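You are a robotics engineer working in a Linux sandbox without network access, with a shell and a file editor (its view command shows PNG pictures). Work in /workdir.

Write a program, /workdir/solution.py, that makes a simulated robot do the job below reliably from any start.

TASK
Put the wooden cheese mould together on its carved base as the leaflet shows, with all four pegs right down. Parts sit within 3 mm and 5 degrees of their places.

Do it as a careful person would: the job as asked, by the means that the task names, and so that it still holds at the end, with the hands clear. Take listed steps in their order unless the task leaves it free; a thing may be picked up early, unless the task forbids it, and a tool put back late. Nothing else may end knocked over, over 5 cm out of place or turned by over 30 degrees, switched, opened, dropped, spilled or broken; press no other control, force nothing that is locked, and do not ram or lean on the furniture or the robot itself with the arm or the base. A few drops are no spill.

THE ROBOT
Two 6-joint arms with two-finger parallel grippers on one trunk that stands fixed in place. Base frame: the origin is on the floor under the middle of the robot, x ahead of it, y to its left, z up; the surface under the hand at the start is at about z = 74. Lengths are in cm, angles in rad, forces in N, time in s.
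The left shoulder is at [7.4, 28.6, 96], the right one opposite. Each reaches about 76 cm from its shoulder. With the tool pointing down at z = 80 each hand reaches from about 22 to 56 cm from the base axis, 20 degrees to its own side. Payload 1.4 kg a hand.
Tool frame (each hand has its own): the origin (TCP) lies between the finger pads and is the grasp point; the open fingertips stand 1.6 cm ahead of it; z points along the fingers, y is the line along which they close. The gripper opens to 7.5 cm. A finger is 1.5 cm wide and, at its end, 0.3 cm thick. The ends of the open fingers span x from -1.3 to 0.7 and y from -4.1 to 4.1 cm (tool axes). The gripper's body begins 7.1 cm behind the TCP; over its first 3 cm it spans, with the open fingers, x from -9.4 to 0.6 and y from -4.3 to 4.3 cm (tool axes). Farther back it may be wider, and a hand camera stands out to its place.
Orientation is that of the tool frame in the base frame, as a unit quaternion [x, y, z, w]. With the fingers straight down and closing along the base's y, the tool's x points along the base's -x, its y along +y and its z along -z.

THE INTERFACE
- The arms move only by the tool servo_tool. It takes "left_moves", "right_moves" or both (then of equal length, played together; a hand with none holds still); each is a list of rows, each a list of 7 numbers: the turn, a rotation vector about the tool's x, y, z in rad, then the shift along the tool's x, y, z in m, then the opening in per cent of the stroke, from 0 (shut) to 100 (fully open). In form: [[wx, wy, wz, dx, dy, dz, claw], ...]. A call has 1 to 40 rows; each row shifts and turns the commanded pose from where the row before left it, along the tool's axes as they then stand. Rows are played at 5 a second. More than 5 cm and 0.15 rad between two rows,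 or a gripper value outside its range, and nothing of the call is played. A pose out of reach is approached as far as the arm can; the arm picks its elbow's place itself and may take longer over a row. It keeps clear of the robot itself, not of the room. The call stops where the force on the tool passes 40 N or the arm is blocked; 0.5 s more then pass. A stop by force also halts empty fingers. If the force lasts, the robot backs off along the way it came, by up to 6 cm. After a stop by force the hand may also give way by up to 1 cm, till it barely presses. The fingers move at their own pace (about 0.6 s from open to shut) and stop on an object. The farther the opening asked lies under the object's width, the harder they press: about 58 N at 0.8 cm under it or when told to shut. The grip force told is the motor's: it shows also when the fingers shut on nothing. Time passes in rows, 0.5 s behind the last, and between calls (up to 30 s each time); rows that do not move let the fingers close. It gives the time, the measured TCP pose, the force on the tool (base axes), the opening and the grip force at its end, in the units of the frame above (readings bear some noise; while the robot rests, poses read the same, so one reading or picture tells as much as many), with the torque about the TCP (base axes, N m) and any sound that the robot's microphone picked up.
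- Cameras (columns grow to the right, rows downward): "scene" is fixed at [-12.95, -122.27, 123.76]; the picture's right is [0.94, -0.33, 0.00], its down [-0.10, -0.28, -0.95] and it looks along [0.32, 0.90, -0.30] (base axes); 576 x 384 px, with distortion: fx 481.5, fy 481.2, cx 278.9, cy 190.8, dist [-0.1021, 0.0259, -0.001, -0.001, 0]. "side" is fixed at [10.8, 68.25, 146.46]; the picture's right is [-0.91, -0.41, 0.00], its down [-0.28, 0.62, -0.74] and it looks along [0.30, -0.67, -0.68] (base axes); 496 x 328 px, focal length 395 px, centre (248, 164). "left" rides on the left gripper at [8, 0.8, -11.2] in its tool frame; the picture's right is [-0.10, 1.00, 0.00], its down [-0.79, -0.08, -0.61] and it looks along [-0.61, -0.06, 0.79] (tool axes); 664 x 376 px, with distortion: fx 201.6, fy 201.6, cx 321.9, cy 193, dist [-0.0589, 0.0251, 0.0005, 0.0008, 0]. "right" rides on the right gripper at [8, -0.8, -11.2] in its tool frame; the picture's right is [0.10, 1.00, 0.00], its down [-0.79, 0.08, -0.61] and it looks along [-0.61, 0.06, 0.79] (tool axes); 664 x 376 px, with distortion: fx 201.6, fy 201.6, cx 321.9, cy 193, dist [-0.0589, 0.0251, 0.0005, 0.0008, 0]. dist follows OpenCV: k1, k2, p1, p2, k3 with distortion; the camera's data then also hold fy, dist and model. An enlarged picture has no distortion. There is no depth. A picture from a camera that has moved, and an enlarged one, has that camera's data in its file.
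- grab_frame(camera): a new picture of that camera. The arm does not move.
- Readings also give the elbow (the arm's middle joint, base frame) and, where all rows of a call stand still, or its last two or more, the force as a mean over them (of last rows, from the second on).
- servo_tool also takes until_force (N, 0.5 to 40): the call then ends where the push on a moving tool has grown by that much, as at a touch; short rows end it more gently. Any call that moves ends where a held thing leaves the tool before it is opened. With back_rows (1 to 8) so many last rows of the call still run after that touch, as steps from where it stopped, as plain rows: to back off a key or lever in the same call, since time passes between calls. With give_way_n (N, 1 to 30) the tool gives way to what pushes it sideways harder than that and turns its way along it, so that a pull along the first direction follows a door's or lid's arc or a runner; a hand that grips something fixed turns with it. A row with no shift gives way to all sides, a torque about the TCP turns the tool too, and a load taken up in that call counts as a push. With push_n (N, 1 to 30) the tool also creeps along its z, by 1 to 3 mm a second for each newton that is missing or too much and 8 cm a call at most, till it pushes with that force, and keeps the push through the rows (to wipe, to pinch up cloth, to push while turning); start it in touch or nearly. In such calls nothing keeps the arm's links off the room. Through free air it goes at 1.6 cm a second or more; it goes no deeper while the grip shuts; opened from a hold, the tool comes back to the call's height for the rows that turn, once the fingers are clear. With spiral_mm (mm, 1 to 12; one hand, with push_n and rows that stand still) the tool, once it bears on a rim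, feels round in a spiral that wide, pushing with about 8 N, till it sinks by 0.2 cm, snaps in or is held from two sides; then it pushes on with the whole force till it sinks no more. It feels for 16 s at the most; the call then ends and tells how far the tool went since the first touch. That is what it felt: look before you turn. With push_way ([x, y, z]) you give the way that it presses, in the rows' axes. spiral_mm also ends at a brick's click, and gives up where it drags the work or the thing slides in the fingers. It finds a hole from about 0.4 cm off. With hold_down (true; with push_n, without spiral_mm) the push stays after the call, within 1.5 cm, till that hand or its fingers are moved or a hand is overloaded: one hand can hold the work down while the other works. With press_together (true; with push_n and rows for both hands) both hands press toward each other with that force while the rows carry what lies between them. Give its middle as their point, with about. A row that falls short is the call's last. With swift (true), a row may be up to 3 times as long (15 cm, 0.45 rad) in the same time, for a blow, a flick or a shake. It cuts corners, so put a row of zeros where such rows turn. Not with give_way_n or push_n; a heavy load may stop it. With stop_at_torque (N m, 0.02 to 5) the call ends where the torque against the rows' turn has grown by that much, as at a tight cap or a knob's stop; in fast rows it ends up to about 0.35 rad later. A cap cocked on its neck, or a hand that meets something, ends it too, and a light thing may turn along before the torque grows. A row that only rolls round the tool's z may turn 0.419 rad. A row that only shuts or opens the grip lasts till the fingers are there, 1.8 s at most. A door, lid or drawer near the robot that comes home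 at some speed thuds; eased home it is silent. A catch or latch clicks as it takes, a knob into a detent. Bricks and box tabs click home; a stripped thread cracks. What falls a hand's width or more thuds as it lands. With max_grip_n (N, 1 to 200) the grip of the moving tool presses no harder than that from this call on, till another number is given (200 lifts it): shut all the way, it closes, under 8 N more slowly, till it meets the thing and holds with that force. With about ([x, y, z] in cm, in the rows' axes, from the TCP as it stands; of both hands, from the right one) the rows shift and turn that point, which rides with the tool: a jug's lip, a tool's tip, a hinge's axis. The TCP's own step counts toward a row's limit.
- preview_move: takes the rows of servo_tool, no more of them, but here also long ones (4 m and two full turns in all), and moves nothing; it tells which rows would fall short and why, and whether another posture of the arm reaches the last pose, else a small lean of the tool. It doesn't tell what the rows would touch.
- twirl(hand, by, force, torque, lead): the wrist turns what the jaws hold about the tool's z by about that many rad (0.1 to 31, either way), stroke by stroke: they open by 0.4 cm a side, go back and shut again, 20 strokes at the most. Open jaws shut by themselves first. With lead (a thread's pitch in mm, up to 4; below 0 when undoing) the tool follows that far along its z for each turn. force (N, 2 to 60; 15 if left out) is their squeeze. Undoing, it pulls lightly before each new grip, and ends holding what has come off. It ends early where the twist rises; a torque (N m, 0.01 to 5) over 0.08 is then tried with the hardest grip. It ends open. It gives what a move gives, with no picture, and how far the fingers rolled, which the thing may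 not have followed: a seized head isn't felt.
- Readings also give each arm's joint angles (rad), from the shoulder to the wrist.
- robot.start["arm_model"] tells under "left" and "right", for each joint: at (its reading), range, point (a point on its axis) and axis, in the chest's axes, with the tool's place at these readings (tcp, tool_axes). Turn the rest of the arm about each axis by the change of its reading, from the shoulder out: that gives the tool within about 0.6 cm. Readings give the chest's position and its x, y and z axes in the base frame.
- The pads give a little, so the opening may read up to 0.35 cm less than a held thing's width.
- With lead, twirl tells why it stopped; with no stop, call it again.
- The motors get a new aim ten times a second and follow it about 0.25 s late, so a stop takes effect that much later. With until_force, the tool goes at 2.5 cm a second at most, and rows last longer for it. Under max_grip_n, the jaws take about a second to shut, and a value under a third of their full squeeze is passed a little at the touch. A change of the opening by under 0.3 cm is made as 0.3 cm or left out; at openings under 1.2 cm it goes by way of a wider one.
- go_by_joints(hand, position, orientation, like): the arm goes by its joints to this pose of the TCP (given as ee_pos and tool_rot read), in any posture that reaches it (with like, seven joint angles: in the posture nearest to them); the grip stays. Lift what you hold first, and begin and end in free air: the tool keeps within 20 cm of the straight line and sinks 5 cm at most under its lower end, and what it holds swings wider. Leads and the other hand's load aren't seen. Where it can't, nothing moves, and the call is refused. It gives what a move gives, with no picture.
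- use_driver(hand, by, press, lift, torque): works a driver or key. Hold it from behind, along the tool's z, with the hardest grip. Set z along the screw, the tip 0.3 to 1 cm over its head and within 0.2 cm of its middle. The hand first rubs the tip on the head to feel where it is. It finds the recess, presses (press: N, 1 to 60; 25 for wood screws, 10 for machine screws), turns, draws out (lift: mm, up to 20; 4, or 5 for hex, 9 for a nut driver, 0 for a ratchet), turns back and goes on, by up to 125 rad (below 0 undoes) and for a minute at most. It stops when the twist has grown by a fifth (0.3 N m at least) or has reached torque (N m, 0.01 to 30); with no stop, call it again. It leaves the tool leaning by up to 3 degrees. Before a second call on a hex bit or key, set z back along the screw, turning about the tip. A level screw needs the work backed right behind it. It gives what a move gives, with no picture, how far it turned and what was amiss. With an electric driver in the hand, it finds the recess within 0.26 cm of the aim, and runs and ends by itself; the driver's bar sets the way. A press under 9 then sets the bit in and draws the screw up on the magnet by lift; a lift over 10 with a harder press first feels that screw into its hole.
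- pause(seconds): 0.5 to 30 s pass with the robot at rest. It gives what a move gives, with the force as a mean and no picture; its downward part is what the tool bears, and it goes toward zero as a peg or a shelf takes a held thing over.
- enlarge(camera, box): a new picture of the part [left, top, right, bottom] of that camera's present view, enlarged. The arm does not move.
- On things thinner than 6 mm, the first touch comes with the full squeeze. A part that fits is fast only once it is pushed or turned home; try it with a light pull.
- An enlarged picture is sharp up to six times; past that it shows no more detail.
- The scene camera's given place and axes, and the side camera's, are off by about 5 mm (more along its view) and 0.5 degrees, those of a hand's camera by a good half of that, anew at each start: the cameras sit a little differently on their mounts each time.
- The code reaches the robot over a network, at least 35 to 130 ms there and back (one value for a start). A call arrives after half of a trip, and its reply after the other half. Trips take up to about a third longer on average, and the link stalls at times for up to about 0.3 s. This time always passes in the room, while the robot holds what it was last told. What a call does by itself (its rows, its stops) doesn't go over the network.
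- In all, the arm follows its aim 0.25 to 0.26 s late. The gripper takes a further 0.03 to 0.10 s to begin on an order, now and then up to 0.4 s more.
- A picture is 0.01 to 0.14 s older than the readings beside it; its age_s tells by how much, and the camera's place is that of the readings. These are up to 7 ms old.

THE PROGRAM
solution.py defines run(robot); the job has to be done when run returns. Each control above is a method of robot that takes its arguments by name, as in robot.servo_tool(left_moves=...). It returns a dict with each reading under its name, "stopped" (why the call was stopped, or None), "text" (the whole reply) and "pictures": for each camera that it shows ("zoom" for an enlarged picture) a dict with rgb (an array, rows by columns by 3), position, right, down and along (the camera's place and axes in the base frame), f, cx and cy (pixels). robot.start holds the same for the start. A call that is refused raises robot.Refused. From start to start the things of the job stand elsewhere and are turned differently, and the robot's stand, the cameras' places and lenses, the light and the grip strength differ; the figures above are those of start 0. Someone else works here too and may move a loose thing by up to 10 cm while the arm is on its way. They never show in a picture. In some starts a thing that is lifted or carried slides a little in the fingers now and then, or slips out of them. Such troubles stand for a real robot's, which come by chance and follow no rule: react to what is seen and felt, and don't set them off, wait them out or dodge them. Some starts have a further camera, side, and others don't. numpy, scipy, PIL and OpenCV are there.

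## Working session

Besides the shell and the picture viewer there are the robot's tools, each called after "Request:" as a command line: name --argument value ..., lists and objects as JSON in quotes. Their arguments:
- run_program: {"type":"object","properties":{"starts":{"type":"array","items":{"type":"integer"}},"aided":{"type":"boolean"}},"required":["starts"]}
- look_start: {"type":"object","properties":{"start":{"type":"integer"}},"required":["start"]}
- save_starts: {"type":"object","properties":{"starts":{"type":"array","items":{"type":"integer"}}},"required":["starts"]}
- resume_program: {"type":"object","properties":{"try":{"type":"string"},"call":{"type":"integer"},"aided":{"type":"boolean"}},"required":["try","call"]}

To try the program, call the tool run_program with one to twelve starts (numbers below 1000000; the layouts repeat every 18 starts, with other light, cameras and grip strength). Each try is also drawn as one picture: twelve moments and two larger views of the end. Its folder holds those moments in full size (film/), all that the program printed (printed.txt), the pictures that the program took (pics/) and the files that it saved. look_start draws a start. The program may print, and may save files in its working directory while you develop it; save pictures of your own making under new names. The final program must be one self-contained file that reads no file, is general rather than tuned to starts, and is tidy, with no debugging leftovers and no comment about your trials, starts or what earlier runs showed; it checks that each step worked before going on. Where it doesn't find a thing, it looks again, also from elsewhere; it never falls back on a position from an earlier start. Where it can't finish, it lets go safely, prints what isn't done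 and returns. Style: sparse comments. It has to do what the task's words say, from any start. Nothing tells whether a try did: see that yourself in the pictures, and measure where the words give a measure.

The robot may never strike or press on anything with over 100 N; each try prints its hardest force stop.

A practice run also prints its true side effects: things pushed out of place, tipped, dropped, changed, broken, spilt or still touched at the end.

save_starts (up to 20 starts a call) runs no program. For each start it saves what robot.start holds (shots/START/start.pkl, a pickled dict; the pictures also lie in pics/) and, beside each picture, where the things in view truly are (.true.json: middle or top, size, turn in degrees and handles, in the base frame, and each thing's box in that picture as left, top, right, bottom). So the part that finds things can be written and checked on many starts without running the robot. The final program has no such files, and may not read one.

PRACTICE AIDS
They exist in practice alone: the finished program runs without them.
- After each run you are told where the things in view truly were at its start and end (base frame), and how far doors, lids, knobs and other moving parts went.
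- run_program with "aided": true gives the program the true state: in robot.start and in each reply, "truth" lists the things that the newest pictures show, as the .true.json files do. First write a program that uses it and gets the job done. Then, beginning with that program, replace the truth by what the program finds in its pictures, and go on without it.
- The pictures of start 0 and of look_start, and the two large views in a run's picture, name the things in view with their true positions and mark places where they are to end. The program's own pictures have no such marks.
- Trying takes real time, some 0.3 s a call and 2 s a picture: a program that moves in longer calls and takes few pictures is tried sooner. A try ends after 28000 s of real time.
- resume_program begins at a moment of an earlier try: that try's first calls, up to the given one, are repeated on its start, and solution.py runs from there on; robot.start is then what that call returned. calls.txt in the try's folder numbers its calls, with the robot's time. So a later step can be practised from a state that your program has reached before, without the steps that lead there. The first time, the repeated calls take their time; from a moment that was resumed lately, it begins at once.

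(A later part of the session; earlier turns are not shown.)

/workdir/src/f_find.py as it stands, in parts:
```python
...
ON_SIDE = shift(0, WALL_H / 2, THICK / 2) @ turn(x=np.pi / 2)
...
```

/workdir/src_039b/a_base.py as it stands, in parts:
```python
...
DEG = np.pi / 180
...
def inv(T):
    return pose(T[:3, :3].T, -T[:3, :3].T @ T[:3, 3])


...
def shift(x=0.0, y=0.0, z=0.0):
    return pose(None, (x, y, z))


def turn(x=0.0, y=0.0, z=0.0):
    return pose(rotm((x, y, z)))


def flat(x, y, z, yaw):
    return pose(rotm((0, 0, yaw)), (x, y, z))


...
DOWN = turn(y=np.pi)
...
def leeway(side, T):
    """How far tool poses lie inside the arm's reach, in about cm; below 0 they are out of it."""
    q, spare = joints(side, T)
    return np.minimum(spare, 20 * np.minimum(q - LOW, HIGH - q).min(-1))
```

```bash
cd /workdir && cat mk.sh exp/devlog.py exp/e12.py mkres.py off.py lg.sh ed.py; ls; ls runs | tail -30
```

```text
#!/bin/bash
cd /workdir; cat src/*.py "$@" > solution.py; python3 -c "import ast;ast.parse(open('solution.py').read())"
import pickle,time,builtins,traceback,copy,base64
np.set_printoptions(precision=2,suppress=True,linewidth=200,floatmode='fixed')
LOG=open('log.txt','w')
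class S: ident=0;n=0;calls=0;t=0;pic=0;truth=None;last=None;call0=0
def log(*a): print(f'[{S.calls} {S.t:.0f}s]',*a,file=LOG,flush=True)
def six(T): return np.r_[T[:3,3],rotv(T)/DEG]
def six_flat(T):
    y=yaw_of(T);return np.r_[T[:3,3],rotv(turn(z=-y)@T)[:2]/DEG,y/DEG]
def draw(view,C,items):
    im=view.rgb.copy()
    X,own,uv,n,kind,step,dark,w=outline(view,items,seen_from(C,items))
    if len(X)<1: return im
    off,suit=edge_candidates(view,uv,n,kind,step,dark,4)
    good=(suit*(np.abs(off)<1.6)).max(1)>0.15
    for p,g in zip(uv,good): cv2.circle(im,tuple(np.round(p*8).astype(int)),7,(0,255,0) if g else (255,0,255),-1,cv2.LINE_AA,3)
    return im
class Spy:
    def __init__(s,robot): s._r=robot;s.start=robot.start;s.Refused=robot.Refused
    def __getattr__(s,k):
        f=getattr(s._r,k)
        def g(**kw):
            r=f(**kw);S.calls+=1;S.t=r.get('t',S.t);S.reply=r
            if r.get('truth'): S.truth=r['truth'];S.all.update({(t['name'],tuple(t['centre'])):t for t in r['truth']})
            odd=[l for l in r.get('text','').splitlines() if not l.startswith(('t:','left_','right_','chest','truth')) and 'joints allow' not in l and k not in ('enlarge','grab_frame')]
            if odd: log('TEXT',k,' | '.join(odd)[:420])
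            return r
        return g
def wrapm(cls,name,after=None,before=None):
    if not hasattr(cls,name): return
    f=getattr(cls,name)
    def g(self,*a,**k):
        if before: before(self,*a,**k)
        r=f(self,*a,**k)
        if after: after(self,r,*a,**k)
        return r
    setattr(cls,name,g)
def dump(job):
    al=sum(job.lost,job.things);ix={t:i for i,t in enumerate(al)}
    return dict(things=[(t.name,t.T,ix.get(t.on),t.seat,t.mends) for t in al],lost=[[ix[t] for t in f] for f in job.lost],n=len(job.things),calls=S.calls,
        arms=[{**{k:copy.deepcopy(v) for k,v in vars(a).items() if k not in ('robot','lens','held')},'held':ix.get(a.held)} for a in job.arms])
def restore(job,st):
    sh={v:k for k,v in NAMES.items()}
    al=[Thing(sh[n],T,None,seat) for n,T,on,seat,m in st['things']]
    for t,(n,T,on,seat,m) in zip(al,st['things']): t.on=None if on is None else al[on];t.mends=m
    job.things=al[:st['n']];job.lost=[[al[i] for i in f] for f in st['lost']]
    job.base,job.block=[next(t for t in al if t.shape is s) for s in (BASE,BLOCK)]
    for a,d in zip(job.arms,st['arms']):
        vars(a).update(d);a.held=None if d['held'] is None else al[d['held']]
STATES=open('states.pkl','wb')
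def keep(job,tag): pickle.dump((tag,dump(job)),STATES);STATES.flush()
def before_look(self,arm,view,anchor,*a,**k):
    S.ident=0;S.last=None;keep(self,('look',arm.name,self.things.index(anchor),a,'play' in k))
def after_match(self,r,arm,view,C,anchor,*a):
    if S.ident: log('      try',anchor.name,'lying' if anchor.T[2,2]<.5 else '','%.2f'%r[0],six_flat(anchor.T)[[0,1,5]])
    if S.last is None or r[0]>S.last[0]: S.last=(*r,view)
wrapm(Bench,'match',after_match)
def true_rel(anchor):
    tr=[t for t in S.truth or [] if t['name'] in SH]
    b=[t for t in tr if SH[t['name']] is anchor.shape]
    if not b: return []
    B=tpose(min(b,key=lambda t:np.linalg.norm(t['centre'][:2]-anchor.T[:2,3])))
    if abs(wrap(yaw_of(B)-yaw_of(anchor.T)))>1.57: B=B@turn(z=np.pi)
    return [(SH[t['name']],apply(inv(B),t['centre']),t['tilt']) for t in tr]
def after_look(self,r,arm,view,anchor,*a,**k):
    share,C,items,view=S.last;S.pic+=1
    im=draw(view,C,items);cv2.putText(im,f'call {S.calls}',(5,370),0,.5,(255,255,0))
    cv2.imwrite(f'fit{S.calls:03d}.jpg',im[...,::-1],[1,88])
    e=arm.error
    log('look',arm.name,anchor.name,'%.2f'%share,six_flat(anchor.T)[[0,1,5]],'err',e[2:3],e[3:5]/DEG,'f',int(view.f),'' if r else 'FAILED','ASKEW' if 'play' in k else '')
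    tr=true_rel(anchor)
    for t in self.things:
        if t is arm.held or (t.on is anchor and anchor.shape is BASE):
            T=inv(anchor.T)@t.T;mid=apply(T,(0,0,t.shape.pts[:,2].max()/2))
            c=[p for s,p,_ in tr if s is t.shape]
            d=min(c,key=lambda p:np.linalg.norm(p-mid))-mid if c else ''
            log('      ','HELD' if t is arm.held else '    ',t.name[:5],'%.2f'%t.share,six_flat(T),'true-est',d,*(('grip',six(inv(arm.grip))[:3]) if t is arm.held else ()))
wrapm(Bench,'look',after_look,before_look)
wrapm(Bench,'calibrate',lambda self,r,arm:log('cal',arm.name,arm.mount[:3,3]))
def bs(self,*a,**k): S.n=S.calls
def af(self,r,goal,point=(0,0,0),*a,**k):
    if S.calls>S.n: m=offset(self.T@shift(*point),goal@shift(*point));log('   settle',r,S.calls-S.n,m[:3],m[3:]/DEG)
wrapm(Arm,'settle',af,bs)
def asl(self,r,*g,**k): m=offset(self.T,g[-1]);log('   slide miss',m[:3],m[3:]/DEG,'F',S.reply[self.name+'_force'])
wrapm(Arm,'slide',asl)
def bsk(self,*d): S.T0=self.T
wrapm(Arm,'sink',lambda self,r,d:log('   sink %.2f'%d,offset(S.T0,self.T)[:3],'F',S.reply[self.name+'_force']),bsk)
wrapm(Arm,'press',lambda self,r,g,f:log('   press',f,'moved',offset(S.T0@self.grip,self.load)[:3],'F',S.reply[self.name+'_force']),bsk)
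wrapm(Arm,'set_claw',lambda self,r,w,**k:log('   claw',w,self.gap))
def bmove(self,part,seat,risk,arm,way,hold,spin):
    keep(self,('move',));log('MOVE',part.name,part.T[:2,3],'seat',seat[:2,3],'risk %.1f'%risk,arm.name,'skew %.0f'%(np.arccos(min(way[2,2],1))/DEG),'hold',hold[:3,3],'tilt %.0f'%(np.arcsin(hold[0,2])/DEG),'yaw %.0f'%(yaw_of(self.base.T@seat@spin)/DEG))
wrapm(Job,'move',None,bmove)
wrapm(Job,'draw_base',None,lambda self,path,side,hold:log('DRAW',offset(self.base.T,path[-1]),side,six(hold)))
for _n in ('put_tenon','put_slotted','put_peg','push_home','let_go','gauge','drive','right_tenon','inspect','survey','search','back_off','caught','set_down'):
    wrapm(Job,_n,None,lambda self,*a,_n=_n,**k:(keep(self,(_n,)),log('>>',_n)))
def tpose(t):
    return flat(t['centre'][0],t['centre'][1],t['foot_top_z'][0],(t['yaw']+(90 if t['name']=='slotted wall' else 0))*DEG)
SH={'carved mould base':BASE,'tenon wall':TENON,'slotted wall':SLOTTED,'mould peg':PEG,'peg block':BLOCK}
def bid(self,arm,grey,pts): S.ident=1;log('identify',pts.mean(0));keep(self,('identify',arm.name,grey,pts))
def aid(self,r,*a): S.ident=0
wrapm(Job,'identify',aid,bid)
def asur(self,r):
    tr=[t for t in S.all.values() if t['name'] in SH]
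    for t in self.things:
        c=[u for u in tr if SH[u['name']] is t.shape]
        if not t.on and c:
            u=min(c,key=lambda u:np.linalg.norm(u['centre']-t.middle));log('FOUND',t.name,t.middle,'true-est',u['centre']-t.middle,'yaw %.0f'%(wrap(yaw_of(tpose(u))-yaw_of(t.T),np.pi)/DEG))
    S.all={}
wrapm(Job,'survey',asur)
wrapm(Job,'mend',None,lambda self,p:(keep(self,('mend',)),log('MEND',p.name,p.seat[:2,3],'%.2f'%self.fault(p)),S.notes.append('mend '+p.name[:5])))
wrapm(Job,'inspect',lambda self,r:log('faults',[t.name[0]+'%.1f'%self.fault(t) for t in self.things if t.on is self.base]))
_ti=Trouble.__init__
def ti(self,*a): _ti(self,*a);log('TROUBLE',*a)
Trouble.__init__=ti
S.all={};S.notes=[]
def fresh_start(robot):
    pics={};tr={}
    for c in ('scene','left','right'):
        r=robot.grab_frame(camera=c);pics.update(r['pictures'])
        for t in r.get('truth') or []: tr[(t['name'],tuple(t['centre']))]=t
    st=dict(robot.pause(seconds=0.5));st['pictures']=pics;st['truth']=list(tr.values())
    robot.start=st
def verdict(job):
    tr={}
    for c in ('scene','left','right'):
        for t in job.arms[0].robot.grab_frame(camera=c).get('truth') or []: tr[(t['name'],tuple(t['centre']))]=t
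    S.truth=list(tr.values());o=[]
    for s,p,tilt in true_rel(job.base):
        if s in SEATS: o.append('%s%.2f'%(NAMES[s][0],min(np.linalg.norm(apply(T,(0,0,s.pts[:,2].max()/2))-p) for T in SEATS[s])))
    return ' '.join(sorted(o))
PLAYS=open('plays.pkl','wb')
_play=Arm.play
def play(self,qs):
    q0,c0,st=self.q.copy(),joints(self.side,self.command)[0],self.stick.copy()
    fr=[f.name for f in traceback.extract_stack()[-9:-1] if f.name!='g']
    try: _play(self,qs)
    finally: pickle.dump((S.calls,self.name,fr,q0,c0,np.array(qs),self.q.copy(),st,S.reply[self.name+'_force'],self.held and self.held.name),PLAYS);PLAYS.flush()
Arm.play=play
def resumed(robot,blob):
    spy=Spy(robot);fresh_start(spy);job=Job(spy);restore(job,pickle.loads(base64.b64decode(blob)));return job
def run(robot):
    job=Job(Spy(robot))
    undone=job.work()
    job.clear()
    print(undone,S.notes,S.calls,verdict(job))
# mkres.py run call tag 'code'
import pickle,sys,base64,os
f=open(f'runs/{sys.argv[1]}/states.pkl','rb')
while True:
    tag,st=pickle.load(f)
    if st['calls']==int(sys.argv[2]) and tag[0]==sys.argv[3]: break
open('exp/res.py','w').write('BLOB=%r\ndef run(robot):\n    job=resumed(robot,BLOB)\n'%base64.b64encode(pickle.dumps(st)).decode()+''.join('    '+l+'\n' for l in sys.argv[4].split('\n')))
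os.system('./mk.sh exp/devlog.py exp/res.py')
import pickle,json,glob,sys,types
from PIL import Image
exec(''.join(open(f).read() for f in sorted(glob.glob('/workdir/src/*.py'))))
_s=open('/workdir/exp/devlog.py').read()
exec(_s[_s.index('def six('):_s.index('class Spy')]);exec(_s[_s.index('def restore('):_s.index('STATES=')])
np.set_printoptions(precision=2,suppress=True,linewidth=200,floatmode='fixed')
def states(run):
    f=open(f'/workdir/runs/{run}/states.pkl','rb');o=[]
    while True:
        try: o.append(pickle.load(f))
        except EOFError: return o
def pic(fn):
    p=json.load(open(fn[:-4]+'.json'));p['rgb']=np.array(Image.open(fn).convert('RGB'));return p
def pics(run): return sorted(glob.glob(f'/workdir/runs/{run}/pics/*_zoom.png'),key=lambda f:int(f.split('/')[-1].split('_')[0]))
def job_of(run,st):
    j=Job.__new__(Job);j.arms=[]
    for n in ('left','right'):
        a=Arm.__new__(Arm);a.lens=View(pic(f'/workdir/runs/{run}/pics/000_{n}.png'));j.arms.append(a)
    restore(j,st);return j
def zoom_at(run,call):
    L=[l.split() for l in open(f'/workdir/runs/{run}/calls.txt') if l[0].isdigit()]
    k=sum(1 for l in L[:call] if l[-1]=='enlarge');return View(pic(pics(run)[k-1]))
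def look_at(run,call,n=0):
    tag,st=[x for x in states(run) if x[1]['calls']==call and x[0][0]=='look'][n]
    j=job_of(run,st);return j,j.arms[tag[1]=='right'],zoom_at(run,call),j.things[tag[2]],tag[3]
#!/bin/bash
# lg.sh run from to [grep -v pattern]
awk -v a=$2 -v b=$3 '{n=substr($1,2)+0; if(n>=a&&n<=b) print}' runs/$1/log.txt | grep -v "${4:-zzzz}" | sed -E 's/^\[([0-9]+) [0-9]+s\]/\1/; s/ +/ /g; s/\[ /[/g; s/true-est/d/; s/-0\.00/0/g; s/0\.00/0/g' | cut -c1-${W:-135}
def sub(f,a,b,n=1):
    f='/workdir/'+f;s=open(f).read();assert s.count(a)>=1,(f,a);open(f,'w').write(s.replace(a,b) if n==0 else s.replace(a,b,n))
def cut(f,a,b,new=''):
    f='/workdir/'+f;s=open(f).read();i=s.index(a);j=s.index(b,i) if b else len(s);open(f,'w').write(s[:i]+new+s[j:])
R.pkl
bench.pkl
bench.py
bench_mk.py
dev.py
ed.py
exp
gbench.py
gs.py
kin0.py
lay.py
lay2.py
lg.sh
log.txt
mk.sh
mkres.py
mont.py
mont2.py
off.py
pics
pl.py
plays.pkl
resid.py
runs
shots
solution.py
src
src_034
src_039b
st.py
start0
states.pkl
t1.py
t10.py
t11.py
t12.py
t13.py
t14.py
t15.py
t16.py
t17.py
t18.py
t2.py
t20.py
t21.py
t22.py
t23.py
t24.py
t25.py
t26.py
t3.py
t3b.py
t4.py
t5.py
t6.py
t7.py
t8.py
t9.py
t_ik.py
v
worst.py
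036_start29
037_start26
038_start26
039_start36
039_start37
039_start38
039_start39
039_start40
039_start41
039_start42
039_start43
039_start44
039_start45
039_start46
039_start47
040_start46
041_start46
042_start46
043_start39
043_start40
043_start43
043_start46
043_start48
043_start49
043_start50
043_start51
043_start52
043_start53
043_start54
043_start55
```

```bash
cd /workdir && cp -r src src_043 && grep -h "MOVE" runs/043_*/log.txt runs/039_*/log.txt | sed -E 's/.*MOVE (\w+).*risk ([0-9.]+).*/\2 \1/' | sort -n | awk '{a[NR]=$0} END{for(i=1;i<=NR;i++) if(i%20==0||i>NR-40) printf "%s; ", a[i]}'; echo; grep -E "MOVE|TROUBLE|FOUND" runs/043_start55/log.txt | head -30 | cut -c1-170; grep -E "MOVE|TROUBLE|FOUND" runs/043_start48/log.txt | head -22 | cut -c1-170
```

```text
0.0 peg; 0.0 slotted; 0.0 tenon; 0.2 slotted; 0.6 tenon; 1.3 slotted; 2.2 peg; 4.5 tenon; 5.2 tenon; 5.2 tenon; 5.3 tenon; 5.3 tenon; 5.4 tenon; 5.4 tenon; 5.4 tenon; 5.4 tenon; 5.5 slotted; 5.5 tenon; 6.2 peg; 6.2 tenon; 6.2 tenon; 6.3 tenon; 6.3 tenon; 6.3 tenon; 6.3 tenon; 6.3 tenon; 6.3 tenon; 6.3 tenon; 6.4 tenon; 6.4 tenon; 6.4 tenon; 6.5 tenon; 50.5 tenon; 51.4 tenon; 52.8 peg; 58.8 tenon; 60.1 peg; 129.1 tenon; 132.8 tenon; 149.8 tenon; 149.8 tenon; 149.9 tenon; 170.9 tenon; 170.9 tenon; 170.9 tenon; 171.0 tenon; 171.0 tenon; 171.0 tenon; 
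[43 59s] FOUND peg block [35.59  5.93 75.60] true-est [-0.09 -0.23  0.00] yaw -1
[43 59s] FOUND base [55.63 11.40 75.00] true-est [-0.33 -0.30 -0.00] yaw -1
[43 59s] FOUND slotted wall [54.56 43.63 77.00] true-est [ 0.34 -0.53  0.00] yaw -1
[43 59s] FOUND slotted wall [ 43.08 -11.29  77.00] true-est [-0.48 -0.21  0.00] yaw -1
[43 59s] FOUND tenon wall [ 36.15 -33.09  77.00] true-est [ 1.05 -0.31  0.00] yaw 5
[43 59s] FOUND tenon wall [35.48 30.13 77.00] true-est [-0.08  0.07  0.00] yaw -1
[57 91s] MOVE tenon wall [35.48 30.13] seat [0.00 5.82] risk 0.2 left skew 0 hold [-0.18  0.00  4.98] tilt 15 yaw -70
[105 168s] MOVE tenon wall [ 36.15 -33.09] seat [-0.00 -5.82] risk 2.7 right skew 0 hold [3.24 0.00 4.96] tilt -20 yaw -70
[120 200s] TROUBLE a tenon wall slipped out of the right hand
[142 230s] FOUND slotted wall [54.61 43.60 77.00] true-est [ 0.29 -0.50  0.00] yaw -1
[142 230s] FOUND base [49.82 10.08 75.00] true-est [-2.82  0.72  0.00] yaw 5
[142 230s] FOUND peg block [37.85  6.00 75.60] true-est [-2.35 -0.30 -0.00] yaw 5
[142 230s] FOUND slotted wall [44.46 -7.75 74.80] true-est [-1.16  0.25 -0.00] yaw -85
[142 230s] FOUND tenon wall [ 52.95 -16.32  74.80] true-est [-0.65  1.02  0.00] yaw 5
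[147 244s] MOVE tenon wall [ 51.98 -13.48] seat [-0.00 -5.82] risk 5.5 right skew 12 hold [-3.40  0.00  4.87] tilt 35 yaw 110
[167 280s] TROUBLE the right hand missed the tenon wall
[187 313s] FOUND peg block [35.80  6.07 75.60] true-est [-0.30 -0.37 -0.00] yaw -1
[187 313s] FOUND base [49.89 10.05 75.00] true-est [-2.99  0.65  0.00] yaw 5
[187 313s] FOUND slotted wall [43.60 -7.18 74.80] true-est [-0.40 -0.12  0.00] yaw 22
[187 313s] FOUND slotted wall [54.58 43.65 77.00] true-est [ 0.32 -0.55 -0.00] yaw -1
[187 313s] FOUND tenon wall [ 52.76 -15.38  74.80] true-est [-0.46  0.08 -0.00] yaw 9
[192 324s] MOVE tenon wall [ 51.99 -12.48] seat [-0.00 -5.82] risk 5.2 right skew 12 hold [-3.40  0.00  4.87] tilt 35 yaw 110
[212 360s] TROUBLE the right hand missed the tenon wall
[234 395s] FOUND base [49.94 10.02 75.00] true-est [-3.04  0.68  0.00] yaw 5
[234 395s] FOUND peg block [35.85  6.12 75.60] true-est [-0.35 -0.42 -0.00] yaw -1
[234 395s] FOUND slotted wall [54.61 43.64 77.00] true-est [ 0.29 -0.54  0.00] yaw -1
[234 395s] FOUND slotted wall [44.49 -7.23 74.80] true-est [-1.29 -0.07  0.00] yaw 26
[234 395s] FOUND tenon wall [ 52.72 -14.95  74.80] true-est [-0.62  0.55  0.00] yaw 9
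[239 407s] MOVE tenon wall [ 52.16 -12.00] seat [-0.00 -5.82] risk 5.2 right skew 12 hold [-3.40  0.00  4.87] tilt 35 yaw 110
[260 444s] TROUBLE the right hand missed the tenon wall
[19 21s] FOUND base [50.49  0.08 75.00] true-est [-0.69 -0.08  0.00] yaw 1
[19 21s] FOUND tenon wall [41.82 15.95 77.00] true-est [-0.12  0.15  0.00] yaw -2
[19 21s] FOUND peg block [34.86  2.20 75.60] true-est [-0.66  0.30  0.00] yaw -1
[19 21s] FOUND slotted wall [47.69 26.72 77.00] true-est [ 0.01 -0.02 -0.00] yaw -2
[19 21s] FOUND tenon wall [ 43.85 -35.35  77.00] true-est [ 0.45 -0.25  0.00] yaw 2
[19 21s] FOUND slotted wall [ 59.19 -19.88  77.00] true-est [-0.09  0.18 -0.00] yaw 2
[19 21s] MOVE tenon wall [41.82 15.95] seat [0.00 5.82] risk 6.5 left skew 0 hold [-3.40  0.00  4.87] tilt 35 yaw -87
[66 100s] MOVE tenon wall [ 43.85 -35.35] seat [-0.00 -5.82] risk 0.3 right skew 0 hold [-1.68  0.00  4.98] tilt 15 yaw 96
[82 130s] TROUBLE a tenon wall slipped out of the right hand
[132 209s] FOUND base [50.48 -0.42 75.00] true-est [-0.68  0.42 -0.00] yaw 1
[132 209s] FOUND slotted wall [47.68 26.70 77.00] true-est [ 0.02 -0.00  0.00] yaw -2
[132 209s] FOUND peg block [34.85  2.18 75.60] true-est [-0.65  0.32  0.00] yaw -1
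[132 209s] FOUND tenon wall [ 41.36 -30.44  74.80] true-est [ 0.14 -0.36 -0.00] yaw 2
[132 209s] FOUND slotted wall [ 59.26 -20.32  77.00] true-est [-0.16  0.62  0.00] yaw 2
[137 222s] MOVE tenon wall [ 38.59 -29.28] seat [-0.00 -5.82] risk 170.9 right skew 24 hold [2.60 0.00 4.87] tilt 35 yaw 96
[141 236s] TROUBLE stopped in row 30 (right hand): the force on the tool passed its limit at 48 N (the readings are from after the stop); the commanded pose is now the me
[160 265s] FOUND base [50.25  0.12 75.00] true-est [-0.55 -0.12 -0.00] yaw 1
[160 265s] FOUND peg block [34.86  2.22 75.60] true-est [-0.66  0.28  0.00] yaw -1
[160 265s] FOUND slotted wall [47.72 26.68 77.00] true-est [-0.02  0.02 -0.00] yaw -2
[160 265s] FOUND slotted wall [ 59.19 -19.82  77.00] true-est [-0.09  0.12 -0.00] yaw 2
[160 265s] FOUND tenon wall [ 41.34 -30.43  74.80] true-est [ 0.16 -0.37  0.00] yaw 2
[165 278s] MOVE tenon wall [ 38.57 -29.28] seat [-0.00 -5.82] risk 171.0 right skew 24 hold [2.60 0.00 4.87] tilt 35 yaw 96
```

```bash
cd /workdir && cat > t30.py <<'E'
from off import *
def H(p,a,t): return flat(*p,a)@DOWN@turn(y=-t*DEG)@shift(z=-0.7)
res=[]
for x,y,z,yaw,lean in itertools.product((34,38,42,46,50),(-8,-4,0,4,8,12),(89,92),range(-45,46,15),(15,25,35,45,55)):
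    W=flat(x,y,z,yaw*DEG)@turn(x=lean*DEG)@shift(z=-3)   # left gives
    # level frame of giver: its z = wall's +y
    L=W@inv(ON_SIDE)
    g=np.array([L@H((gx,0,1.0),0,t)@shift(z=-b) for gx in (3,0) for t in (-15,0,15,30) for b in (0,7)])
    best=max((leeway(-1,np.array([W@shift(z=u)@H((-3,0,4.3),0,t) for u in (0,6)])).min(),t) for t in (0,10,20))
    res.append((min(leeway(1,g).min(),best[0]),leeway(1,g).min(),best,(x,y,z,yaw,lean)))
res.sort(key=lambda r:-r[0])
for r in res[:12]: print(np.round(r[:2],1),np.round(r[2],1),r[3])
print()
for r in [r for r in res if r[3][4]==45][:8]: print(np.round(r[:2],1),np.round(r[2],1),r[3])
E
python3 t30.py
```

```text
[12.10 12.10] [12.70 20.00] (38, 0, 89, 30, 45)
[11.80 12.00] [11.80 20.00] (34, 4, 89, 30, 55)
[11.80 12.00] [11.80 20.00] (34, 4, 92, 30, 55)
[11.60 11.60] [12.30 20.00] (38, 8, 89, 30, 55)
[11.60 11.60] [15.30 10.00] (34, -4, 89, 15, 45)
[11.50 12.40] [11.50 20.00] (38, 4, 89, 30, 55)
[11.50 11.50] [14.40 20.00] (34, -8, 89, 15, 45)
[11.40 11.40] [17.30 20.00] (34, 0, 92, 15, 45)
[11.30 12.40] [11.30 20.00] (38, 0, 92, 30, 45)
[11.20 11.20] [14.70 20.00] (34, -8, 92, 15, 35)
[11.10 11.10] [16.20 20.00] (34, -4, 92, 15, 45)
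[11.10 11.10] [12.90 20.00] (38, -4, 89, 30, 45)

[12.10 12.10] [12.70 20.00] (38, 0, 89, 30, 45)
[11.60 11.60] [15.30 10.00] (34, -4, 89, 15, 45)
[11.50 11.50] [14.40 20.00] (34, -8, 89, 15, 45)
[11.40 11.40] [17.30 20.00] (34, 0, 92, 15, 45)
[11.30 12.40] [11.30 20.00] (38, 0, 92, 30, 45)
[11.10 11.10] [16.20 20.00] (34, -4, 92, 15, 45)
[11.10 11.10] [12.90 20.00] (38, -4, 89, 30, 45)
[10.90 11.10] [10.90 20.00] (38, -4, 92, 30, 45)
```

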